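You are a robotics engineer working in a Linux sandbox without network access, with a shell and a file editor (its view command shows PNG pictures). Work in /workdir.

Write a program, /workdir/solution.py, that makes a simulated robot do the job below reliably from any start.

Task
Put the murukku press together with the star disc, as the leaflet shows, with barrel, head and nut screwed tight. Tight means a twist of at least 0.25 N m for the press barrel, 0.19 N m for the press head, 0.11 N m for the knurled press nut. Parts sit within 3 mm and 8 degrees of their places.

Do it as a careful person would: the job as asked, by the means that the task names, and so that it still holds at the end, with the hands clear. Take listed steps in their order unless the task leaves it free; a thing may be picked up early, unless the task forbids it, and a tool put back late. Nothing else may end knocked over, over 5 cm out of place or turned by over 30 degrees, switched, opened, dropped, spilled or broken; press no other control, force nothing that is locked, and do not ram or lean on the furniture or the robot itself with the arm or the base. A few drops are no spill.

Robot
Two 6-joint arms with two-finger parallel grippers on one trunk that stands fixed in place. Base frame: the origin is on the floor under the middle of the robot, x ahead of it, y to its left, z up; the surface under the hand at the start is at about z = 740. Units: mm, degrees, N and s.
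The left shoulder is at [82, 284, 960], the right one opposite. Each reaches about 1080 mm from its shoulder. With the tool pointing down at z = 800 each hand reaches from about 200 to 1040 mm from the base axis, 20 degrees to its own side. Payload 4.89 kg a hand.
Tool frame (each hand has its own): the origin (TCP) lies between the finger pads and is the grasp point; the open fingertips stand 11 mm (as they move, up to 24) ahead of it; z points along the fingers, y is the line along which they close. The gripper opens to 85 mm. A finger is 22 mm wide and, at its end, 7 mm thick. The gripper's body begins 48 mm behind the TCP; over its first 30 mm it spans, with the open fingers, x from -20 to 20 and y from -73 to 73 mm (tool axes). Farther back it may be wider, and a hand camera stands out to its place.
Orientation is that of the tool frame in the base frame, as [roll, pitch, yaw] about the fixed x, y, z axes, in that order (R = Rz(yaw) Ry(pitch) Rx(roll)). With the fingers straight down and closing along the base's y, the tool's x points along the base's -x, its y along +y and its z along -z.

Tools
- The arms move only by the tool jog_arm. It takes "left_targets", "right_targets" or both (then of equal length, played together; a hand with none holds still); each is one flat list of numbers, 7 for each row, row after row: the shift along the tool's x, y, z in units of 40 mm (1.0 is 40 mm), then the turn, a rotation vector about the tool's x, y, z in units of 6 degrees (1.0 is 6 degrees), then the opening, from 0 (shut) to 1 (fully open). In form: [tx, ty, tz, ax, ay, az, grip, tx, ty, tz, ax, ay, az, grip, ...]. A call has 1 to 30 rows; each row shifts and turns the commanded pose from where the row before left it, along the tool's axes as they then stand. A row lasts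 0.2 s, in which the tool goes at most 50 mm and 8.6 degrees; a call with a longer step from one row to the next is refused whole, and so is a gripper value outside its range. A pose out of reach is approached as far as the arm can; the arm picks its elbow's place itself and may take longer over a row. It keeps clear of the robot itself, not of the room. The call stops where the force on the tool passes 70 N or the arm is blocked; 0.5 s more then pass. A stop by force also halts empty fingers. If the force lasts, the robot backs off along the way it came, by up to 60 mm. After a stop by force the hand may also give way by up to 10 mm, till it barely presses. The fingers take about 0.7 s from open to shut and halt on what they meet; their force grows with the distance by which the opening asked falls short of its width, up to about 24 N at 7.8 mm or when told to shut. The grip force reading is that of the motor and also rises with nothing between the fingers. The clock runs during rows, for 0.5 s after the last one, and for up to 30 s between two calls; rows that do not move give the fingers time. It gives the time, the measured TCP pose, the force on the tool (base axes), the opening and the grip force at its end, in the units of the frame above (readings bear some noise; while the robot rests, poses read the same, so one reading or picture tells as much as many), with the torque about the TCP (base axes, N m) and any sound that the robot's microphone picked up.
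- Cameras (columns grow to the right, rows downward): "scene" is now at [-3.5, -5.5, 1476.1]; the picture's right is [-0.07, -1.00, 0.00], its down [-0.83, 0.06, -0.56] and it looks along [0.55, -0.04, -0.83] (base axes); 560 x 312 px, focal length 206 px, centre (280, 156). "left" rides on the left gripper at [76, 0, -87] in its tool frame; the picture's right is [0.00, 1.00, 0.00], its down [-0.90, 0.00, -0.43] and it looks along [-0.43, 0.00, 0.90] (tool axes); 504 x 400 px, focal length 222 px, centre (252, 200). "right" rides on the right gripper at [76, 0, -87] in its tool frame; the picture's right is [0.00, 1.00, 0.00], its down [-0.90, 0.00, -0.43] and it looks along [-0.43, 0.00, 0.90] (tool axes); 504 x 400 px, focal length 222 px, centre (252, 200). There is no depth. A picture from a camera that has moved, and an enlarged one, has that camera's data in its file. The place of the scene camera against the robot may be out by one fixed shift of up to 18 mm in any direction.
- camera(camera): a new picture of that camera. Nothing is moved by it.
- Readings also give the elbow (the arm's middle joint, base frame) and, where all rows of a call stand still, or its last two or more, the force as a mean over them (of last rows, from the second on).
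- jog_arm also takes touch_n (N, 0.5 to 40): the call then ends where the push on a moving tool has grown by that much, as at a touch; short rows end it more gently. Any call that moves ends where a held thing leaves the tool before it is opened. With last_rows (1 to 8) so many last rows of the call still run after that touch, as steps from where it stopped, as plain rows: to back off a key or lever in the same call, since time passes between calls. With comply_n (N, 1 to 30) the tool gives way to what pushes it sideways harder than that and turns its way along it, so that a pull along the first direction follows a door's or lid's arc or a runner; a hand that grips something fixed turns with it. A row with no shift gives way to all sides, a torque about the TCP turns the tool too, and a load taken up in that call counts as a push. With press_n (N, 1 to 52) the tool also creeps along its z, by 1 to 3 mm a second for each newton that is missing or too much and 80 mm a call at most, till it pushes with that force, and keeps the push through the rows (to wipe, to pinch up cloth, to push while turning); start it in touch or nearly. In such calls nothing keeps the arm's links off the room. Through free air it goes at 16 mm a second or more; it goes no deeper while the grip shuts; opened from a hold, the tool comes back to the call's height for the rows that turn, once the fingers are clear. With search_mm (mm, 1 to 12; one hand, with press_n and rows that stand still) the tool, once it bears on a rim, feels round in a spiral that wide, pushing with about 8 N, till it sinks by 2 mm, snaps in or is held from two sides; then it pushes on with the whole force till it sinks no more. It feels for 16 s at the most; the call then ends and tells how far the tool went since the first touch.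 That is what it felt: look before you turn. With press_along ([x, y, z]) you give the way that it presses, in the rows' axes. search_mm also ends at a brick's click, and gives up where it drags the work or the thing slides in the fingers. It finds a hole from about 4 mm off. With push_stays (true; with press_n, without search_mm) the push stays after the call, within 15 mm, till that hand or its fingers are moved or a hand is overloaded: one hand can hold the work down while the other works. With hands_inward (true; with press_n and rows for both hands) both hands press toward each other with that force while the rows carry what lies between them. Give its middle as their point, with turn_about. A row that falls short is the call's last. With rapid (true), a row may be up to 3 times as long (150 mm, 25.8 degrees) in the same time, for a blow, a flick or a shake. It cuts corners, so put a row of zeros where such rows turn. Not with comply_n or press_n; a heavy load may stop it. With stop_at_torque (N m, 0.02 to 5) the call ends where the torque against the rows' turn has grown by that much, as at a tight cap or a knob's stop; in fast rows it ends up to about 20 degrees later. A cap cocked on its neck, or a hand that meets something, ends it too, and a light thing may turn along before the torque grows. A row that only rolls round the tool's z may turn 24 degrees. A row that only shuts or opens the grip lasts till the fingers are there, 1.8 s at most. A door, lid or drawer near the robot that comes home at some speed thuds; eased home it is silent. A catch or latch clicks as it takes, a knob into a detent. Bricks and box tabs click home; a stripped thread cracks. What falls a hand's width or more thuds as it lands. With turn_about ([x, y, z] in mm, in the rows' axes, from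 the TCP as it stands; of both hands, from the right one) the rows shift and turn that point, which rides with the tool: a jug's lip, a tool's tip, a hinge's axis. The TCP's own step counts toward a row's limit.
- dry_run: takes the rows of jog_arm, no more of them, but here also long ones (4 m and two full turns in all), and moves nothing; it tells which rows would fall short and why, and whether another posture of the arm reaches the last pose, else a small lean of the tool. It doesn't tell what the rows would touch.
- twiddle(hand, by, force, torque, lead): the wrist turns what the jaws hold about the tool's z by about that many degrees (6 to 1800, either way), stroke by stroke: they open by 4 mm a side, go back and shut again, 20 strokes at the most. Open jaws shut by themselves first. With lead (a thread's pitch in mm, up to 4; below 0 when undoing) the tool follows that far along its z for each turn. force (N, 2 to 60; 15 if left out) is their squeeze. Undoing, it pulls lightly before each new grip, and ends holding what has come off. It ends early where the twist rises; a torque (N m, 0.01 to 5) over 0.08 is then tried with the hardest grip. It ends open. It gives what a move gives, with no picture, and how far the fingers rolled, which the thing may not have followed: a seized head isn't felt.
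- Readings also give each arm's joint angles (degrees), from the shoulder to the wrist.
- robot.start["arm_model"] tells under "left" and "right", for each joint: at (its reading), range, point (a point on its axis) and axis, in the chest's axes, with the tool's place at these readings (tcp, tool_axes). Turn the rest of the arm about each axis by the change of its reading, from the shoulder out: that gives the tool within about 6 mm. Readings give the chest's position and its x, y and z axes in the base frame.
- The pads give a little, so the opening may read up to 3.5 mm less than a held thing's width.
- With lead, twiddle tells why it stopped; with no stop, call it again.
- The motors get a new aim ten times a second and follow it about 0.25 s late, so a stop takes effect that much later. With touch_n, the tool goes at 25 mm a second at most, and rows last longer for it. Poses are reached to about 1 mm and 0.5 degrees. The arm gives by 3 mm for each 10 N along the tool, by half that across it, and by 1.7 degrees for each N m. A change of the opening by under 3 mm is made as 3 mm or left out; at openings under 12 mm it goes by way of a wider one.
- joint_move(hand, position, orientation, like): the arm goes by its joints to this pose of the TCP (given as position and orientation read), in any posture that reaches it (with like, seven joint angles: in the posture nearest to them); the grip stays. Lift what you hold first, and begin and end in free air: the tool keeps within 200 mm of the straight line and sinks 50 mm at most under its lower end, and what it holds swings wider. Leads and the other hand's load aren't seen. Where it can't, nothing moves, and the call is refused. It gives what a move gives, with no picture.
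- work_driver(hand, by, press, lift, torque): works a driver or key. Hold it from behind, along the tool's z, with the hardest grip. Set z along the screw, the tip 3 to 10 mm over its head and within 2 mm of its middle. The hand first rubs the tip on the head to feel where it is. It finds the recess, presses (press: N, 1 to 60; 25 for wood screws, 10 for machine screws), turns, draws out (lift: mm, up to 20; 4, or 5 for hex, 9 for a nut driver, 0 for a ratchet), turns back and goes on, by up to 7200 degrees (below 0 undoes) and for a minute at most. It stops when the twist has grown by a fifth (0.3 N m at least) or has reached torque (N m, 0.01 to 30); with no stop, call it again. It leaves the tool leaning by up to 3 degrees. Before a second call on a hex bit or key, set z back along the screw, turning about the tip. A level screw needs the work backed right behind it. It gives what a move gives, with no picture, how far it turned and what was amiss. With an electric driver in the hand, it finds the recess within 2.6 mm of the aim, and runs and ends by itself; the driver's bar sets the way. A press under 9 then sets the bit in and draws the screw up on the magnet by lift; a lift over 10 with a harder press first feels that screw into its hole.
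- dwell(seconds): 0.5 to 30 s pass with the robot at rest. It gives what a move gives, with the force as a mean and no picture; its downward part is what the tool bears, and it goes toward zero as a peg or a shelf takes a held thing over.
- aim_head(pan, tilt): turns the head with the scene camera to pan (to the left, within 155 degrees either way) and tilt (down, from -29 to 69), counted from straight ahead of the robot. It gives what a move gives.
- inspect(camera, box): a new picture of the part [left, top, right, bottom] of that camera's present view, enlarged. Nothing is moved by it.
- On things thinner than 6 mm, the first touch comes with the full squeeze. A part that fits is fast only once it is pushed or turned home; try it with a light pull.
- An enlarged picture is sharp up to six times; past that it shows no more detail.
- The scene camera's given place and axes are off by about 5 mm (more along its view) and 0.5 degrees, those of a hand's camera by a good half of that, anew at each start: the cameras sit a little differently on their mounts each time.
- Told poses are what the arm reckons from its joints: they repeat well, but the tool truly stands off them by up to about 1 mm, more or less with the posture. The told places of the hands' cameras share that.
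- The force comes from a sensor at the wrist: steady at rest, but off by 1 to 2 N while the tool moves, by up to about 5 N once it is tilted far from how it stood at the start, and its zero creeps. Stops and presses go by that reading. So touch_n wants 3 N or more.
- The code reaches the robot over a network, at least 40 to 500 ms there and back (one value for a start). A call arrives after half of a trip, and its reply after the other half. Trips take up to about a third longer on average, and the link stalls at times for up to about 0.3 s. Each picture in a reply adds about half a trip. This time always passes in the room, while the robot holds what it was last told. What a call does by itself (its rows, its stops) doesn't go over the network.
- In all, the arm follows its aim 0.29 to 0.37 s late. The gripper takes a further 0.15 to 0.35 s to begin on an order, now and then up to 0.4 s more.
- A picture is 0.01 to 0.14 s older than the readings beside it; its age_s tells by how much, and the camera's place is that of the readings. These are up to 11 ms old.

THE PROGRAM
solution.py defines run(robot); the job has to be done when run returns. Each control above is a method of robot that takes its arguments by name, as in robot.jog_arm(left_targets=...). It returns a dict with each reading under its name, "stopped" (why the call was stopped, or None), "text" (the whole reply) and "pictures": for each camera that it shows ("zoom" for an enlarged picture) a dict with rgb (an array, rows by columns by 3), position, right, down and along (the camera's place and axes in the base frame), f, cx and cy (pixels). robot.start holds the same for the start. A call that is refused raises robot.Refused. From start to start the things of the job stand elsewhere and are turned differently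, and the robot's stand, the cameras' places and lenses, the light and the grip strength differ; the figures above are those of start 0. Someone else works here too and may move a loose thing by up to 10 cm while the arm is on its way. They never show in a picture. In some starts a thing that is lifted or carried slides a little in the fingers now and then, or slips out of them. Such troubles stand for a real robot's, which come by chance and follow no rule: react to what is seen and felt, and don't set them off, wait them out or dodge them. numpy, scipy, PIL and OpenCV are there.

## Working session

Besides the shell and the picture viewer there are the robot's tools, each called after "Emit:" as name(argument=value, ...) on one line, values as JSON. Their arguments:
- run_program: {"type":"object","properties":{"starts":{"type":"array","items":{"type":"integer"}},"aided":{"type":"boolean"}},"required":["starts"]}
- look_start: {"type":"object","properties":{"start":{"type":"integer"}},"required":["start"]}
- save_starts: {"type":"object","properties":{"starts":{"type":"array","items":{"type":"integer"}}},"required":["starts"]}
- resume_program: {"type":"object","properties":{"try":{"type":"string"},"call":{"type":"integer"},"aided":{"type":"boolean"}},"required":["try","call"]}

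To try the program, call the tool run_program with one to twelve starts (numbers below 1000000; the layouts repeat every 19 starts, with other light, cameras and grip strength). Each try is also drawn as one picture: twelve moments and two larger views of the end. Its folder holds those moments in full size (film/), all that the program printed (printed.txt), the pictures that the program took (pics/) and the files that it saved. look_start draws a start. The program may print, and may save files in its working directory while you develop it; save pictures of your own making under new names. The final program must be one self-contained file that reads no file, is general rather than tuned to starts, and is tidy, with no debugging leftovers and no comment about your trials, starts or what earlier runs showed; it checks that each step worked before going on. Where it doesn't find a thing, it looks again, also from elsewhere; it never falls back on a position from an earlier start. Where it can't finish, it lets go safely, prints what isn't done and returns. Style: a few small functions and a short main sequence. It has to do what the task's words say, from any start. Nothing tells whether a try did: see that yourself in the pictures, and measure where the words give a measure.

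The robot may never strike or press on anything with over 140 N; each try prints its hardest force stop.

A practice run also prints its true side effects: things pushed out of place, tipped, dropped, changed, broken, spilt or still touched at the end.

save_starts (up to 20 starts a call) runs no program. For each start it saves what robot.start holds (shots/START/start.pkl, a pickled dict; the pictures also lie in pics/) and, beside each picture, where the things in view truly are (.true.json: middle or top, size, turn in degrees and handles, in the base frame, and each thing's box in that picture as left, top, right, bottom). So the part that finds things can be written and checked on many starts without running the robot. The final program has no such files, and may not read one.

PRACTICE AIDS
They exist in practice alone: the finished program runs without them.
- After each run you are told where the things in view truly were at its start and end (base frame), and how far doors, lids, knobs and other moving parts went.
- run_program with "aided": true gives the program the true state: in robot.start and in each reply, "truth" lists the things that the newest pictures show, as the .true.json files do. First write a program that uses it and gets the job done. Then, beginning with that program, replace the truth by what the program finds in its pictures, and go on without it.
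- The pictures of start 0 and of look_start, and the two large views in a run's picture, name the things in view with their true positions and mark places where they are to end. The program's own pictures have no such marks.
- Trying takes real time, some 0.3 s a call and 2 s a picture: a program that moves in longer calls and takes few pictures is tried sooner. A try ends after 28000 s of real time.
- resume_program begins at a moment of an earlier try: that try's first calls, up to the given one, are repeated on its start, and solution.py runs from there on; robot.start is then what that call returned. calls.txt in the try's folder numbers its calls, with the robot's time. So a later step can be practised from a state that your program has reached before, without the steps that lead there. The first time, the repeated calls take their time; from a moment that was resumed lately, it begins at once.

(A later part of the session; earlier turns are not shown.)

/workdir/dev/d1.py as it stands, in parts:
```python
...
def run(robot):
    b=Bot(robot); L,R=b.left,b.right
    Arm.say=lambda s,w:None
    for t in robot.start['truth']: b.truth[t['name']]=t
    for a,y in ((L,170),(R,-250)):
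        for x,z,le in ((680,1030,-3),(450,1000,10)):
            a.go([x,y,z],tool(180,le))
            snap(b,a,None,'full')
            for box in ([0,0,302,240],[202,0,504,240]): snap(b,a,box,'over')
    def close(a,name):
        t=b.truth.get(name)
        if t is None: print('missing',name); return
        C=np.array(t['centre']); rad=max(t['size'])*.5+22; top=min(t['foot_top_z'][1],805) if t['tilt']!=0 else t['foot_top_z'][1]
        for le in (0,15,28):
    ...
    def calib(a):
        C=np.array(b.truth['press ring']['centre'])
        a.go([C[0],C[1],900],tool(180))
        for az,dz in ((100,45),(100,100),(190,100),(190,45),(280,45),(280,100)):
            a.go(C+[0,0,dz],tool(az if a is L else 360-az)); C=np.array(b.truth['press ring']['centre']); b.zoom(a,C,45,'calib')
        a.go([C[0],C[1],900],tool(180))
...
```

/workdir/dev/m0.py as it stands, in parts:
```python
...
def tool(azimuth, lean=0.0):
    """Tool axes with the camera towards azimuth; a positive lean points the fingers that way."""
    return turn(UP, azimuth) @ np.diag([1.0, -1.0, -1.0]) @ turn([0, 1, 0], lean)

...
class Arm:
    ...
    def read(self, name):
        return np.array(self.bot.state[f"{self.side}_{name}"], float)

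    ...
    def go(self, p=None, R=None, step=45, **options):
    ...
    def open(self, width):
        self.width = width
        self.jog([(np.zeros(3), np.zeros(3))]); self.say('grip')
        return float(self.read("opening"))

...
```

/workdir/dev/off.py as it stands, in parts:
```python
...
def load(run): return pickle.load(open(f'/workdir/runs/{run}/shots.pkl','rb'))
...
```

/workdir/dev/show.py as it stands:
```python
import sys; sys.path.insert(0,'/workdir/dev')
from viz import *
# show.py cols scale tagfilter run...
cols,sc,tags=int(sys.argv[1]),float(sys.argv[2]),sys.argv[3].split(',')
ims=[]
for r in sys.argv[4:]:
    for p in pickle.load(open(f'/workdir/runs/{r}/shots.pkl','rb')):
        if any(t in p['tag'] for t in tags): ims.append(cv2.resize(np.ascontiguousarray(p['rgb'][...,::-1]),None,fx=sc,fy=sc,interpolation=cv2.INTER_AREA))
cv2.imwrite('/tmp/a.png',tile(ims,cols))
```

View /workdir/start0/pics/000_scene.png

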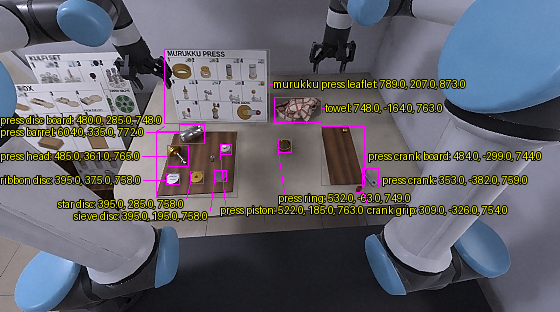

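```bash
cd /workdir && cat > /tmp/t.py <<'E'
import json,glob,numpy as np
D={}
for s in range(19):
    T={}
    for f in glob.glob(f'shots/{s}/pics/*.true.json')+glob.glob(f'shots/{s}/*.true.json'):
        j=json.load(open(f)); j=j if isinstance(j,list) else j.get('things',j)
        for t in j: T[t['name']]=t
    D[s]=T
import pickle; pickle.dump(D,open('dev/layouts.pkl','wb'))
for n in sorted({k for T in D.values() for k in T}):
    C=np.array([T[n]['centre'] for T in D.values() if n in T])
    print(n,len(C),C.min(0),C.max(0))
print(D[0]['press head'])
for s,T in D.items():
    print(s,' '.join('%s(%d,%d,%d|%d,%d)'%(n.split()[-1][:3],*T[n]['centre'],T[n]['yaw'],T[n]['tilt']) for n in ('press ring','star disc','press barrel','press piston','press head','press washer','press crank') if n in T))
E
python3 /tmp/t.py; python3 dev/show.py 4 0.75 full 027_start2 027_start3 027_start9
```

```text
crank grip 18 [ 287. -509.  754.] [ 763. -275.  762.]
knurled press nut 18 [ 327. -526.  749.] [ 688. -252.  757.]
murukku press leaflet 18 [731.  41. 873.] [1001.  232.  873.]
press barrel 19 [452. 112. 772.] [801. 346. 772.]
press crank 19 [ 265. -492.  759.] [ 712. -228.  767.]
press crank board 19 [ 409. -392.  744.] [ 702. -247.  744.]
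press disc board 19 [384. 136. 748.] [680. 295. 748.]
press head 19 [243.  66. 761.] [687. 373. 793.]
press piston 19 [428.  32. 760.] [832. 292. 763.]
press ring 19 [ 389. -209.  749.] [678.  50. 749.]
press washer 14 [435. 135. 757.] [685. 245. 757.]
ribbon disc 18 [333. 232. 758.] [595. 383. 758.]
sieve disc 15 [345.  95. 758.] [595. 203. 758.]
star disc 19 [299. 142. 758.] [595. 293. 758.]
towel 18 [ 698. -314.  763.] [ 948. -164.  763.]
{'name': 'press head', 'centre': [485.0, 361.0, 765.0], 'size': [57.0, 57.0, 90.0], 'yaw': -136.0, 'tilt': 109, 'foot_top_z': [723.0, 807.0], 'box': [221, 33, 283, 102]}
0 rin(532,-63,749|-107,0) dis(395,285,758|90,0) bar(604,335,772|-165,90) pis(522,185,763|-77,0) hea(485,361,765|-136,109) was(485,235,757|90,0) cra(353,-382,759|23,0)
1 rin(389,6,749|-58,0) dis(299,239,758|88,0) bar(500,207,772|-111,90) pis(507,131,763|26,0) hea(375,292,765|113,109) cra(367,-385,767|-43,0)
2 rin(678,42,749|-92,0) dis(590,293,758|89,0) bar(769,300,772|-34,90) pis(832,175,761|91,20) hea(687,341,765|-41,109) was(679,241,757|89,0) cra(712,-311,767|124,0)
3 rin(479,-92,749|150,0) dis(345,185,758|90,0) bar(522,244,772|136,90) pis(428,32,760|134,16) hea(243,66,761|99,103) was(435,135,757|90,0) cra(373,-492,759|26,0)
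4 rin(507,4,749|-122,0) dis(374,288,758|95,0) bar(547,311,772|42,90) pis(443,198,763|-169,0) hea(463,364,765|59,109) was(468,245,757|95,0) cra(402,-248,767|60,0)
5 rin(566,-28,749|-78,0) dis(477,287,758|92,0) bar(641,296,772|-77,90) pis(620,226,763|92,0) hea(674,373,765|-65,109) was(569,240,757|92,0) cra(568,-276,767|-38,0)
6 rin(463,-30,749|-88,0) dis(358,232,758|92,0) bar(541,261,772|-95,90) pis(519,162,763|-67,0) hea(441,251,765|-110,109) was(450,186,757|92,0) cra(499,-443,759|110,0)
7 rin(485,-46,749|12,0) dis(345,235,758|90,0) bar(563,208,772|-108,90) pis(452,82,760|3,17) hea(476,340,765|93,109) cra(483,-454,759|16,0)
8 rin(514,-28,749|-117,0) dis(362,282,758|93,0) bar(576,335,772|129,90) pis(517,190,763|0,0) hea(469,364,765|116,109) was(454,236,757|93,0) cra(371,-410,759|-74,0)
9 rin(397,-209,749|-29,0) dis(327,142,758|86,0) bar(495,112,772|130,90) pis(555,273,761|131,24) hea(411,220,765|161,109) cra(265,-374,764|-125,11)
10 rin(517,-47,749|132,0) dis(395,285,758|90,0) bar(600,260,772|-166,90) pis(604,185,763|110,0) hea(504,347,765|-36,109) was(485,235,757|90,0) cra(513,-333,767|-84,0)
11 rin(586,-10,749|24,0) dis(433,285,758|92,0) bar(616,346,772|-42,90) pis(631,142,761|-135,22) hea(520,310,765|97,109) was(524,237,757|92,0) cra(468,-228,766|-124,13)
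12 rin(453,-60,749|29,0) dis(385,242,758|94,0) bar(543,253,772|-70,90) pis(621,124,763|-17,0) hea(464,333,793|94,0) cra(328,-341,767|173,0)
13 rin(604,-110,749|-99,0) dis(445,185,758|90,0) bar(669,172,772|174,90) pis(660,292,763|-9,0) hea(351,154,761|-176,115) was(535,135,757|90,0) cra(533,-350,767|-120,0)
14 rin(628,-52,749|51,0) dis(595,285,758|90,0) bar(801,329,772|151,90) pis(731,159,763|123,0) hea(661,339,765|104,109) was(685,235,757|90,0) cra(661,-266,767|116,0)
15 rin(658,-21,749|148,0) dis(538,237,758|91,0) bar(702,236,772|-87,90) pis(682,131,763|161,0) hea(682,318,765|-54,109) was(629,189,757|91,0) cra(594,-311,767|-23,0)
16 rin(418,50,749|-80,0) dis(345,285,758|90,0) bar(574,282,772|84,89) pis(457,139,762|167,25) hea(516,361,765|24,109) cra(492,-379,764|69,10)
17 rin(580,-106,749|43,0) dis(445,235,758|90,0) bar(601,250,772|40,90) pis(678,166,763|142,0) hea(588,349,765|24,109) was(535,185,757|90,0) cra(366,-432,759|5,0)
18 rin(418,-41,749|106,0) dis(345,285,758|90,0) bar(452,293,772|-24,90) pis(459,135,760|74,19) hea(496,371,765|-71,109) was(435,235,757|90,0) cra(433,-314,767|-39,0)
```

View /tmp/a.png

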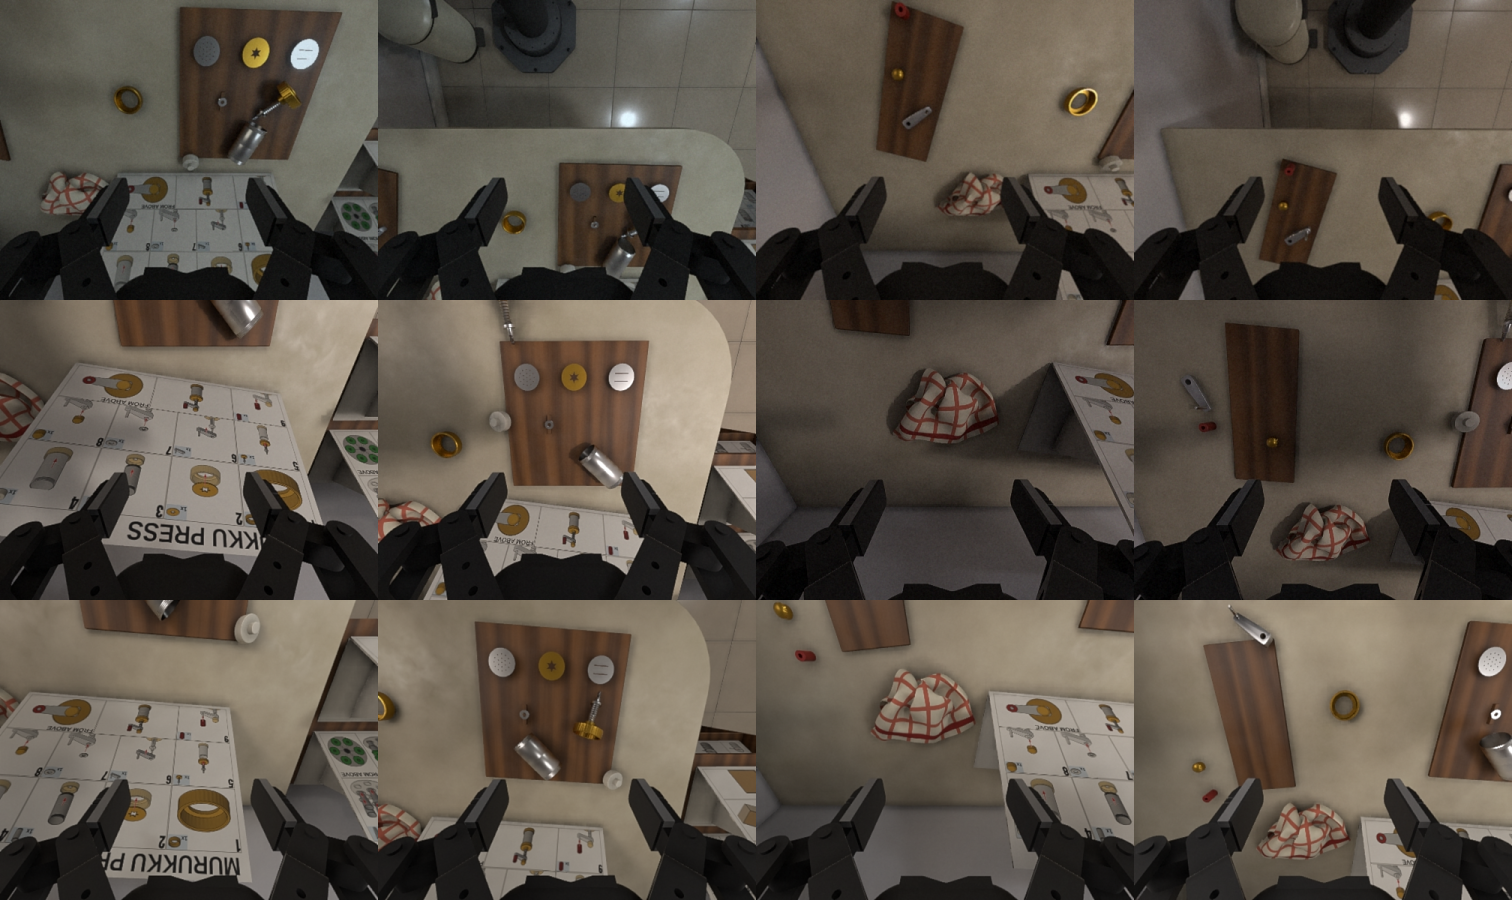

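```bash
cd /workdir && python3 - <<'E'
s=open('dev/d1.py').read()
s=s.replace("((680,1030,-3),(450,1000,10))","((640,1030,-3),(400,1010,10))")
s=s.replace("for az,dz in ((100,45),(100,100),(190,100),(190,45),(280,45),(280,100)):\n            a.go(C+[0,0,dz],tool(az if a is L else 360-az));",
"for az,dz,dy in ((100,45,0),(100,90,50),(190,90,-50),(190,45,0),(280,45,0),(280,90,50),(280,90,-50)):\n            T=tool(az if a is L else 360-az); a.go(C+[0,0,dz]+dy*T[:,1],T);")
open('dev/d1.py','w').write(s)
E
cat dev/m0.py dev/d1.py > solution.py
```

```text
(no output)
```

Emit:
run_program(starts=[19,20,22,26,28,30,31,32,33,35], aided=true)

```text
start 19: the program ran to its end; ended at 112 s after 101 calls; force stops 0; side effects: none; picture: runs/028_start19/film.png
truly, at the start (base frame, mm): press ring middle [532.0, -63.0, 749.0], turned -107.0 degrees; star disc middle [395.0, 285.0, 758.0], turned 90.0 degrees; press piston middle [522.0, 185.0, 763.0], turned -77.0 degrees; press crank middle [353.0, -382.0, 759.0], turned 23.0 degrees; press washer middle [485.0, 235.0, 757.0], turned 90.0 degrees; crank grip middle [309.0, -326.0, 754.0], turned -150.0 degrees; press barrel middle [604.0, 335.0, 772.0], turned -165.0 degrees; press head middle [485.0, 361.0, 765.0], turned -136.0 degrees; knurled press nut middle [595.0, -342.0, 757.0], turned 47.0 degrees; press disc board middle [480.0, 285.0, 748.0], turned -90.0 degrees; sieve disc middle [395.0, 195.0, 758.0], turned 90.0 degrees; ribbon disc middle [395.0, 375.0, 758.0], turned 90.0 degrees; murukku press leaflet middle [789.0, 207.0, 873.0], turned -95.0 degrees; press crank board middle [484.0, -299.0, 744.0], turned -93.0 degrees; towel middle [748.0, -164.0, 763.0], its own corners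 [[807.0, -182.0, 741.0], [778.0, -259.0, 741.0], [778.0, -248.0, 750.0], [782.0, -48.0, 741.0]], 23% lying open
truly, at the end (base frame, mm): press ring middle [532.0, -63.0, 749.0], turned -107.0 degrees; star disc middle [395.0, 285.0, 758.0], turned 90.0 degrees; press piston middle [522.0, 185.0, 763.0], turned -77.0 degrees; press crank middle [353.0, -382.0, 759.0], turned 23.0 degrees; press washer middle [485.0, 235.0, 757.0], turned 90.0 degrees; crank grip middle [309.0, -326.0, 754.0], turned -150.0 degrees; press barrel middle [604.0, 335.0, 772.0], turned -165.0 degrees; press head middle [485.0, 361.0, 765.0], turned -136.0 degrees; knurled press nut middle [595.0, -342.0, 757.0], turned 47.0 degrees; press disc board middle [480.0, 285.0, 748.0], turned -90.0 degrees; sieve disc middle [395.0, 195.0, 758.0], turned 90.0 degrees; ribbon disc middle [395.0, 375.0, 758.0], turned 90.0 degrees; towel middle [748.0, -164.0, 763.0], its own corners [[807.0, -182.0, 741.0], [778.0, -259.0, 741.0], [778.0, -248.0, 750.0], [782.0, -48.0, 741.0]], 23% lying open; press crank board middle [484.0, -299.0, 744.0], turned -93.0 degrees; murukku press leaflet middle [789.0, 207.0, 873.0], turned -95.0 degrees

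start 20: the program ran to its end; ended at 97 s after 101 calls; force stops 0; side effects: none; picture: runs/028_start20/film.png
truly, at the start (base frame, mm): press ring middle [389.0, 6.0, 749.0], turned -58.0 degrees; star disc middle [299.0, 239.0, 758.0], turned 88.0 degrees; press piston middle [507.0, 131.0, 763.0], turned 26.0 degrees; press crank middle [367.0, -385.0, 767.0], turned -43.0 degrees; crank grip middle [541.0, -384.0, 762.0], turned -49.0 degrees; press barrel middle [500.0, 207.0, 772.0], turned -111.0 degrees; press head middle [375.0, 292.0, 765.0], turned 113.0 degrees; knurled press nut middle [455.0, -377.0, 757.0], turned 95.0 degrees; towel middle [698.0, -214.0, 763.0], its own corners [[757.0, -232.0, 741.0], [728.0, -309.0, 741.0], [728.0, -298.0, 750.0], [732.0, -98.0, 741.0]], 23% lying open; murukku press leaflet middle [751.0, 145.0, 873.0], turned -86.0 degrees; press crank board middle [412.0, -368.0, 744.0], turned -109.0 degrees; press disc board middle [384.0, 236.0, 748.0], turned -92.0 degrees; ribbon disc middle [302.0, 329.0, 758.0], turned 88.0 degrees
truly, at the end (base frame, mm): press ring middle [389.0, 6.0, 749.0], turned -58.0 degrees; star disc middle [299.0, 239.0, 758.0], turned 88.0 degrees; press piston middle [507.0, 131.0, 763.0], turned 26.0 degrees; press crank middle [367.0, -385.0, 767.0], turned -43.0 degrees; press washer middle [387.0, 186.0, 757.0], turned 88.0 degrees; crank grip middle [541.0, -384.0, 762.0], turned -49.0 degrees; press barrel middle [500.0, 207.0, 772.0], turned -111.0 degrees; press head middle [373.0, 314.0, 765.0], turned 109.0 degrees; knurled press nut middle [455.0, -377.0, 757.0], turned 95.0 degrees; sieve disc middle [296.0, 149.0, 758.0], turned 88.0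 degrees; press disc board middle [384.0, 236.0, 748.0], turned -92.0 degrees; ribbon disc middle [302.0, 329.0, 758.0], turned 88.0 degrees; murukku press leaflet middle [751.0, 145.0, 873.0], turned -86.0 degrees; towel middle [698.0, -214.0, 763.0], its own corners [[757.0, -232.0, 741.0], [728.0, -309.0, 741.0], [728.0, -298.0, 750.0], [732.0, -98.0, 741.0]], 23% lying open; press crank board middle [412.0, -368.0, 744.0], turned -109.0 degrees

start 22: the program ran to its end; ended at 101 s after 101 calls; force stops 0; side effects: none; picture: runs/028_start22/film.png
truly, at the start (base frame, mm): press ring middle [479.0, -92.0, 749.0], turned 150.0 degrees; star disc middle [345.0, 185.0, 758.0], turned 90.0 degrees; press piston middle [428.0, 32.0, 760.0], turned 134.0 degrees; press crank middle [373.0, -491.0, 759.0], turned 27.0 degrees; press washer middle [435.0, 135.0, 757.0], turned 90.0 degrees; crank grip middle [436.0, -480.0, 754.0], turned 106.0 degrees; press barrel middle [522.0, 244.0, 772.0], turned 136.0 degrees; press head middle [243.0, 66.0, 761.0], turned 99.0 degrees; towel middle [698.0, -264.0, 763.0], its own corners [[757.0, -281.0, 741.0], [728.0, -358.0, 741.0], [728.0, -348.0, 750.0], [732.0, -147.0, 741.0]], 23% lying open; murukku press leaflet middle [731.0, 146.0, 873.0], turned -98.0 degrees; press disc board middle [430.0, 185.0, 748.0], turned -90.0 degrees; sieve disc middle [345.0, 95.0, 758.0], turned 90.0 degrees; ribbon disc middle [345.0, 275.0, 758.0], turned 90.0 degrees; press crank board middle [409.0, -368.0, 744.0], turned -95.0 degrees
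truly, at the end (base frame, mm): press ring middle [479.0, -92.0, 749.0], turned 150.0 degrees; star disc middle [345.0, 185.0, 758.0], turned 90.0 degrees; press piston middle [392.0, -35.0, 755.0], turned -96.0 degrees; press crank middle [373.0, -491.0, 759.0], turned 27.0 degrees; press washer middle [435.0, 135.0, 757.0], turned 90.0 degrees; crank grip middle [436.0, -480.0, 754.0], turned 106.0 degrees; press barrel middle [522.0, 244.0, 772.0], turned 136.0 degrees; press head middle [243.0, 66.0, 761.0], turned 99.0 degrees; knurled press nut middle [468.0, -353.0, 757.0], turned -82.0 degrees; press disc board middle [430.0, 185.0, 748.0], turned -90.0 degrees; ribbon disc middle [345.0, 275.0, 758.0], turned 90.0 degrees; sieve disc middle [345.0, 95.0, 758.0], turned 90.0 degrees; murukku press leaflet middle [731.0, 146.0, 873.0], turned -98.0 degrees; towel middle [698.0, -264.0, 763.0], its own corners [[757.0, -281.0, 741.0], [728.0, -358.0, 741.0], [728.0, -348.0, 750.0], [732.0, -147.0, 741.0]], 23% lying open; press crank board middle [409.0, -368.0, 744.0], turned -95.0 degrees

start 26: the program ran to its end; ended at 112 s after 101 calls; force stops 0; side effects: none; picture: runs/028_start26/film.png
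truly, at the start (base frame, mm): press ring middle [485.0, -46.0, 749.0], turned 12.0 degrees; star disc middle [345.0, 235.0, 758.0], turned 90.0 degrees; press piston middle [452.0, 82.0, 760.0], turned 3.0 degrees; press crank middle [483.0, -454.0, 759.0], turned 16.0 degrees; press washer middle [435.0, 185.0, 757.0], turned 90.0 degrees; crank grip middle [410.0, -283.0, 762.0], turned 105.0 degrees; press barrel middle [563.0, 208.0, 772.0], turned -108.0 degrees; press head middle [476.0, 340.0, 765.0], turned 93.0 degrees; knurled press nut middle [342.0, -279.0, 757.0], turned -144.0 degrees; towel middle [698.0, -214.0, 763.0], its own corners [[757.0, -232.0, 741.0], [728.0, -309.0, 741.0], [728.0, -298.0, 750.0], [732.0, -98.0, 741.0]], 23% lying open; press disc board middle [430.0, 235.0, 748.0], turned -90.0 degrees; ribbon disc middle [345.0, 325.0, 758.0], turned 90.0 degrees; murukku press leaflet middle [754.0, 163.0, 873.0], turned -91.0 degrees; sieve disc middle [345.0, 145.0, 758.0], turned 90.0 degrees; press crank board middle [446.0, -325.0, 744.0], turned -93.0 degrees
truly, at the end (base frame, mm): press ring middle [406.0, -15.0, 749.0], turned 7.0 degrees; star disc middle [345.0, 235.0, 758.0], turned 90.0 degrees; press piston middle [452.0, 82.0, 760.0], turned 3.0 degrees; press crank middle [483.0, -454.0, 759.0], turned 16.0 degrees; press washer middle [435.0, 185.0, 757.0], turned 90.0 degrees; crank grip middle [410.0, -283.0, 762.0], turned 105.0 degrees; press barrel middle [563.0, 208.0, 772.0], turned -108.0 degrees; press head middle [476.0, 340.0, 765.0], turned 93.0 degrees; knurled press nut middle [342.0, -279.0, 757.0], turned -144.0 degrees; press disc board middle [430.0, 235.0, 748.0], turned -90.0 degrees; sieve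 disc middle [345.0, 145.0, 758.0], turned 90.0 degrees; ribbon disc middle [345.0, 325.0, 758.0], turned 90.0 degrees; murukku press leaflet middle [754.0, 163.0, 873.0], turned -91.0 degrees; press crank board middle [446.0, -325.0, 744.0], turned -93.0 degrees; towel middle [698.0, -214.0, 763.0], its own corners [[757.0, -232.0, 741.0], [728.0, -309.0, 741.0], [728.0, -298.0, 750.0], [732.0, -98.0, 741.0]], 23% lying open

start 28: the program ran to its end; ended at 130 s after 101 calls; force stops 0; side effects: pressed on the robot itself with the arm or base; picture: runs/028_start28/film.png
truly, at the start (base frame, mm): press ring middle [397.0, -209.0, 749.0], turned -29.0 degrees; star disc middle [327.0, 142.0, 758.0], turned 86.0 degrees; press piston middle [555.0, 273.0, 761.0], turned 131.0 degrees; press crank middle [265.0, -374.0, 764.0], turned -125.0 degrees; press washer middle [413.0, 86.0, 757.0], turned 86.0 degrees; crank grip middle [595.0, -509.0, 754.0], turned -82.0 degrees; press barrel middle [495.0, 112.0, 772.0], turned 130.0 degrees; press head middle [411.0, 220.0, 765.0], turned 161.0 degrees; knurled press nut middle [528.0, -526.0, 749.0], turned 37.0 degrees; press disc board middle [412.0, 136.0, 748.0], turned -94.0 degrees; murukku press leaflet middle [771.0, 41.0, 873.0], turned -95.0 degrees; ribbon disc middle [333.0, 232.0, 758.0], turned 86.0 degrees; towel middle [698.0, -314.0, 763.0], its own corners [[757.0, -332.0, 741.0], [728.0, -409.0, 741.0], [728.0, -398.0, 750.0], [732.0, -198.0, 741.0]], 23% lying open; sieve disc middle [321.0, 52.0, 758.0], turned 86.0 degrees; press crank board middle [433.0, -392.0, 744.0], turned -85.0 degrees
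truly, at the end (base frame, mm): press ring middle [397.0, -209.0, 749.0], turned -29.0 degrees; star disc middle [327.0, 142.0, 758.0], turned 86.0 degrees; press piston middle [555.0, 273.0, 761.0], turned 131.0 degrees; press crank middle [265.0, -374.0, 764.0], turned -125.0 degrees; press washer middle [413.0, 86.0, 757.0], turned 86.0 degrees; crank grip middle [595.0, -509.0, 754.0], turned -82.0 degrees; press barrel middle [495.0, 112.0, 772.0], turned 130.0 degrees; press head middle [411.0, 220.0, 765.0], turned 161.0 degrees; knurled press nut middle [528.0, -526.0, 749.0], turned 37.0 degrees; press crank board middle [433.0, -392.0, 744.0], turned -85.0 degrees; press disc board middle [412.0, 136.0, 748.0], turned -94.0 degrees; ribbon disc middle [333.0, 232.0, 758.0], turned 86.0 degrees; sieve disc middle [321.0, 52.0, 758.0], turned 86.0 degrees; towel middle [698.0, -314.0, 763.0], its own corners [[757.0, -332.0, 741.0], [728.0, -409.0, 741.0], [728.0, -398.0, 750.0], [732.0, -198.0, 741.0]], 23% lying open; murukku press leaflet middle [771.0, 41.0, 873.0], turned -95.0 degrees

start 30: the program ran to its end; ended at 99 s after 101 calls; force stops 0; side effects: none; picture: runs/028_start30/film.png
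truly, at the start (base frame, mm): press ring middle [586.0, -10.0, 749.0], turned 24.0 degrees; star disc middle [433.0, 284.0, 758.0], turned 92.0 degrees; press piston middle [631.0, 142.0, 761.0], turned -135.0 degrees; press crank middle [468.0, -228.0, 766.0], turned -124.0 degrees; press washer middle [524.0, 237.0, 757.0], turned 92.0 degrees; crank grip middle [506.0, -335.0, 762.0], turned -106.0 degrees; press barrel middle [616.0, 345.0, 772.0], turned -42.0 degrees; press head middle [520.0, 310.0, 765.0], turned 97.0 degrees; knurled press nut middle [673.0, -378.0, 757.0], turned 126.0 degrees; press disc board middle [518.0, 287.0, 748.0], turned -88.0 degrees; press crank board middle [532.0, -307.0, 744.0], turned -95.0 degrees; murukku press leaflet middle [827.0, 217.0, 873.0], turned -93.0 degrees; ribbon disc middle [431.0, 374.0, 758.0], turned 92.0 degrees; sieve disc middle [435.0, 194.0, 758.0], turned 92.0 degrees; towel middle [798.0, -164.0, 763.0], its own corners [[857.0, -182.0, 741.0], [828.0, -259.0, 741.0], [828.0, -248.0, 750.0], [832.0, -48.0, 741.0]], 23% lying open
truly, at the end (base frame, mm): press ring middle [586.0, -10.0, 749.0], turned 24.0 degrees; star disc middle [433.0, 284.0, 758.0], turned 92.0 degrees; press piston middle [631.0, 142.0, 761.0], turned -135.0 degrees; press crank middle [468.0, -228.0, 766.0], turned -124.0 degrees; press washer middle [524.0, 237.0, 757.0], turned 92.0 degrees; crank grip middle [506.0, -335.0, 762.0], turned -106.0 degrees; press barrel middle [651.0, 247.0, 772.0], turned 7.0 degrees; press head middle [520.0, 363.0, 765.0], turned 69.0 degrees; press disc board middle [518.0, 287.0, 748.0], turned -88.0 degrees; sieve disc middle [435.0, 194.0, 758.0], turned 92.0 degrees; ribbon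 disc middle [431.0, 374.0, 758.0], turned 92.0 degrees; towel middle [798.0, -164.0, 763.0], its own corners [[857.0, -182.0, 741.0], [828.0, -259.0, 741.0], [828.0, -248.0, 750.0], [832.0, -48.0, 741.0]], 23% lying open; murukku press leaflet middle [827.0, 217.0, 873.0], turned -93.0 degrees; press crank board middle [532.0, -307.0, 744.0], turned -95.0 degrees

start 31: the program ran to its end; ended at 108 s after 101 calls; force stops 0; side effects: none; picture: runs/028_start31/film.png
truly, at the start (base frame, mm): press ring middle [453.0, -60.0, 749.0], turned 29.0 degrees; star disc middle [386.0, 242.0, 758.0], turned 94.0 degrees; press piston middle [621.0, 124.0, 763.0], turned -18.0 degrees; press crank middle [327.0, -341.0, 767.0], turned 173.0 degrees; press washer middle [479.0, 198.0, 757.0], turned 94.0 degrees; crank grip middle [636.0, -318.0, 754.0], turned -178.0 degrees; press barrel middle [543.0, 253.0, 772.0], turned -70.0 degrees; press head middle [465.0, 333.0, 793.0], turned 94.0 degrees; knurled press nut middle [426.0, -321.0, 757.0], turned 127.0 degrees; murukku press leaflet middle [783.0, 205.0, 873.0], turned -92.0 degrees; press disc board middle [470.0, 248.0, 748.0], turned -86.0 degrees; press crank board middle [468.0, -291.0, 744.0], turned -91.0 degrees; towel middle [748.0, -214.0, 763.0], its own corners [[807.0, -232.0, 741.0], [778.0, -309.0, 741.0], [778.0, -298.0, 750.0], [782.0, -98.0, 741.0]], 23% lying open; sieve disc middle [392.0, 152.0, 758.0], turned 94.0 degrees; ribbon disc middle [379.0, 332.0, 758.0], turned 94.0 degrees
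truly, at the end (base frame, mm): press ring middle [453.0, -60.0, 749.0], turned 29.0 degrees; star disc middle [386.0, 242.0, 758.0], turned 94.0 degrees; press piston middle [621.0, 124.0, 763.0], turned -18.0 degrees; press crank middle [327.0, -341.0, 767.0], turned 173.0 degrees; press washer middle [479.0, 198.0, 757.0], turned 94.0 degrees; crank grip middle [636.0, -318.0, 754.0], turned -178.0 degrees; press barrel middle [543.0, 253.0, 772.0], turned -70.0 degrees; press head middle [465.0, 333.0, 793.0], turned 94.0 degrees; knurled press nut middle [426.0, -321.0, 757.0], turned 127.0 degrees; press disc board middle [470.0, 248.0, 748.0], turned -86.0 degrees; sieve disc middle [392.0, 152.0, 758.0], turned 94.0 degrees; ribbon disc middle [379.0, 332.0, 758.0], turned 94.0 degrees; press crank board middle [468.0, -291.0, 744.0], turned -91.0 degrees; murukku press leaflet middle [783.0, 205.0, 873.0], turned -92.0 degrees; towel middle [748.0, -214.0, 763.0], its own corners [[807.0, -232.0, 741.0], [778.0, -309.0, 741.0], [778.0, -298.0, 750.0], [782.0, -98.0, 741.0]], 23% lying open

start 32: the program ran to its end; ended at 102 s after 101 calls; force stops 0; side effects: none; picture: runs/028_start32/film.png
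truly, at the start (base frame, mm): press ring middle [604.0, -110.0, 749.0], turned -99.0 degrees; star disc middle [445.0, 185.0, 758.0], turned 90.0 degrees; press piston middle [660.0, 292.0, 763.0], turned -9.0 degrees; press crank middle [533.0, -350.0, 767.0], turned -120.0 degrees; press washer middle [535.0, 135.0, 757.0], turned 90.0 degrees; crank grip middle [649.0, -410.0, 762.0], turned -148.0 degrees; press barrel middle [669.0, 172.0, 772.0], turned 174.0 degrees; press head middle [351.0, 154.0, 761.0], turned -176.0 degrees; knurled press nut middle [432.0, -360.0, 757.0], turned 164.0 degrees; ribbon disc middle [445.0, 275.0, 758.0], turned 90.0 degrees; press disc board middle [530.0, 185.0, 748.0], turned -90.0 degrees; sieve disc middle [445.0, 95.0, 758.0], turned 90.0 degrees; press crank board middle [510.0, -364.0, 744.0], turned -92.0 degrees; towel middle [798.0, -264.0, 763.0], its own corners [[857.0, -282.0, 741.0], [828.0, -359.0, 741.0], [828.0, -348.0, 750.0], [832.0, -148.0, 741.0]], 23% lying open; murukku press leaflet middle [834.0, 129.0, 873.0], turned -86.0 degrees
truly, at the end (base frame, mm): press ring middle [604.0, -110.0, 749.0], turned -99.0 degrees; star disc middle [445.0, 185.0, 758.0], turned 90.0 degrees; press piston middle [660.0, 292.0, 763.0], turned -9.0 degrees; press crank middle [533.0, -350.0, 767.0], turned -120.0 degrees; press washer middle [535.0, 135.0, 757.0], turned 90.0 degrees; crank grip middle [649.0, -410.0, 762.0], turned -148.0 degrees; press barrel middle [669.0, 172.0, 772.0], turned 174.0 degrees; press head middle [351.0, 154.0, 761.0], turned -176.0 degrees; ribbon disc middle [445.0, 275.0, 758.0], turned 90.0 degrees; press disc board middle [530.0, 185.0, 748.0], turned -90.0 degrees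; sieve disc middle [445.0, 95.0, 758.0], turned 90.0 degrees; towel middle [798.0, -264.0, 763.0], its own corners [[857.0, -282.0, 741.0], [828.0, -359.0, 741.0], [828.0, -348.0, 750.0], [832.0, -148.0, 741.0]], 23% lying open; press crank board middle [510.0, -364.0, 744.0], turned -92.0 degrees; murukku press leaflet middle [834.0, 129.0, 873.0], turned -86.0 degrees

start 33: the program ran to its end; ended at 111 s after 101 calls; force stops 0; side effects: none; picture: runs/028_start33/film.png
truly, at the start (base frame, mm): press ring middle [628.0, -52.0, 749.0], turned 51.0 degrees; star disc middle [595.0, 285.0, 758.0], turned 90.0 degrees; press piston middle [731.0, 159.0, 763.0], turned 123.0 degrees; press crank middle [661.0, -266.0, 767.0], turned 116.0 degrees; press washer middle [685.0, 235.0, 757.0], turned 90.0 degrees; crank grip middle [763.0, -275.0, 762.0], turned 89.0 degrees; press barrel middle [801.0, 329.0, 772.0], turned 151.0 degrees; press head middle [661.0, 339.0, 765.0], turned 104.0 degrees; knurled press nut middle [502.0, -297.0, 749.0], turned -111.0 degrees; sieve disc middle [595.0, 195.0, 758.0], turned 90.0 degrees; ribbon disc middle [595.0, 375.0, 758.0], turned 90.0 degrees; press disc board middle [680.0, 285.0, 748.0], turned -90.0 degrees; press crank board middle [702.0, -247.0, 744.0], turned -105.0 degrees; towel middle [948.0, -164.0, 763.0], its own corners [[1007.0, -182.0, 741.0], [978.0, -259.0, 741.0], [978.0, -248.0, 750.0], [982.0, -48.0, 741.0]], 23% lying open; murukku press leaflet middle [1001.0, 195.0, 873.0], turned -82.0 degrees
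truly, at the end (base frame, mm): press ring middle [628.0, -52.0, 749.0], turned 51.0 degrees; star disc middle [595.0, 285.0, 758.0], turned 90.0 degrees; press piston middle [731.0, 159.0, 763.0], turned 123.0 degrees; press crank middle [661.0, -266.0, 767.0], turned 116.0 degrees; press washer middle [685.0, 235.0, 757.0], turned 90.0 degrees; crank grip middle [763.0, -275.0, 762.0], turned 89.0 degrees; press barrel middle [801.0, 329.0, 772.0], turned -22.0 degrees; press head middle [657.0, 355.0, 765.0], turned 87.0 degrees; knurled press nut middle [502.0, -297.0, 749.0], turned -111.0 degrees; sieve disc middle [595.0, 195.0, 758.0], turned 90.0 degrees; ribbon disc middle [595.0, 375.0, 758.0], turned 90.0 degrees; press crank board middle [702.0, -247.0, 744.0], turned -105.0 degrees; press disc board middle [680.0, 285.0, 748.0], turned -90.0 degrees; towel middle [948.0, -164.0, 763.0], its own corners [[1007.0, -182.0, 741.0], [978.0, -259.0, 741.0], [978.0, -248.0, 750.0], [982.0, -48.0, 741.0]], 23% lying open; murukku press leaflet middle [1001.0, 195.0, 873.0], turned -82.0 degrees

start 35: the program ran to its end; ended at 121 s after 101 calls; force stops 0; side effects: none; picture: runs/028_start35/film.png
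truly, at the start (base frame, mm): press ring middle [418.0, 50.0, 749.0], turned -80.0 degrees; star disc middle [345.0, 285.0, 758.0], turned 90.0 degrees; press piston middle [457.0, 139.0, 762.0], turned 167.0 degrees; press crank middle [492.0, -379.0, 764.0], turned 69.0 degrees; press washer middle [435.0, 235.0, 757.0], turned 90.0 degrees; crank grip middle [326.0, -315.0, 762.0], turned 149.0 degrees; press barrel middle [574.0, 282.0, 772.0], turned 84.0 degrees; press head middle [516.0, 361.0, 765.0], turned 24.0 degrees; knurled press nut middle [553.0, -252.0, 757.0], turned -3.0 degrees; murukku press leaflet middle [747.0, 214.0, 873.0], turned -90.0 degrees; towel middle [698.0, -164.0, 763.0], its own corners [[757.0, -182.0, 741.0], [728.0, -259.0, 741.0], [728.0, -248.0, 750.0], [732.0, -48.0, 741.0]], 23% lying open; press disc board middle [430.0, 285.0, 748.0], turned -90.0 degrees; press crank board middle [430.0, -289.0, 744.0], turned -98.0 degrees; ribbon disc middle [345.0, 375.0, 758.0], turned 90.0 degrees; sieve disc middle [345.0, 195.0, 758.0], turned 90.0 degrees
truly, at the end (base frame, mm): press ring middle [418.0, 50.0, 749.0], turned -80.0 degrees; star disc middle [345.0, 285.0, 758.0], turned 90.0 degrees; press piston middle [457.0, 139.0, 762.0], turned 167.0 degrees; press crank middle [492.0, -379.0, 764.0], turned 69.0 degrees; press washer middle [435.0, 235.0, 757.0], turned 90.0 degrees; crank grip middle [326.0, -315.0, 762.0], turned 149.0 degrees; press barrel middle [574.0, 282.0, 772.0], turned 84.0 degrees; press head middle [516.0, 361.0, 765.0], turned 24.0 degrees; knurled press nut middle [553.0, -252.0, 757.0], turned -3.0 degrees; sieve disc middle [345.0, 195.0, 758.0], turned 90.0 degrees; press disc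 board middle [430.0, 285.0, 748.0], turned -90.0 degrees; murukku press leaflet middle [747.0, 214.0, 873.0], turned -90.0 degrees; ribbon disc middle [345.0, 375.0, 758.0], turned 90.0 degrees; press crank board middle [430.0, -289.0, 744.0], turned -98.0 degrees; towel middle [698.0, -164.0, 763.0], its own corners [[757.0, -182.0, 741.0], [728.0, -259.0, 741.0], [728.0, -248.0, 750.0], [732.0, -48.0, 741.0]], 23% lying open
```

```bash
ls /workdir/runs | tail -10
```

```text
028_start19
028_start20
028_start22
028_start26
028_start28
028_start30
028_start31
028_start32
028_start33
028_start35
```

```bash
cd /workdir && cat runs/028_start28/printed.txt | head; cut -c1-110 runs/028_start28/calls.txt | sed -n '40,101p' | awk '{print}' | head -70
```

```text
40 43.7 s jog_arm
41 44.1 s inspect
42 45.5 s jog_arm
43 47.1 s jog_arm
44 48.5 s jog_arm
45 48.9 s inspect
46 50.5 s jog_arm
47 50.8 s inspect
48 52.5 s jog_arm
49 56.1 s jog_arm
50 58.4 s jog_arm
51 58.8 s inspect
52 61.0 s jog_arm
53 61.4 s inspect
54 63.1 s jog_arm
55 63.5 s inspect
56 65.2 s jog_arm
57 65.6 s inspect
58 67.0 s jog_arm
59 67.3 s inspect
60 68.7 s jog_arm
61 69.1 s inspect
62 73.6 s jog_arm
63 74.4 s inspect
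64 77.0 s jog_arm
65 80.4 s jog_arm
66 81.6 s jog_arm
67 84.6 s jog_arm
68 85.8 s jog_arm
69 86.2 s inspect
70 88.1 s jog_arm
71 88.5 s inspect
72 89.8 s jog_arm
73 92.4 s jog_arm
74 93.6 s jog_arm
75 94.0 s inspect
76 95.6 s jog_arm
77 96.0 s inspect
78 97.3 s jog_arm
79 98.7 s jog_arm
80 99.9 s jog_arm
81 100.2 s inspect
82 101.8 s jog_arm
83 102.2 s inspect
84 103.6 s jog_arm
85 105.6 s jog_arm
86 107.6 s jog_arm
87 110.5 s jog_arm
88 110.9 s inspect
89 112.5 s jog_arm
90 112.8 s inspect
91 116.2 s jog_arm
92 116.5 s inspect
93 118.0 s jog_arm
94 118.4 s inspect
95 121.8 s jog_arm
96 122.3 s inspect
97 123.8 s jog_arm
98 124.2 s inspect
99 125.9 s jog_arm
100 126.3 s inspect
101 130.1 s jog_arm
```

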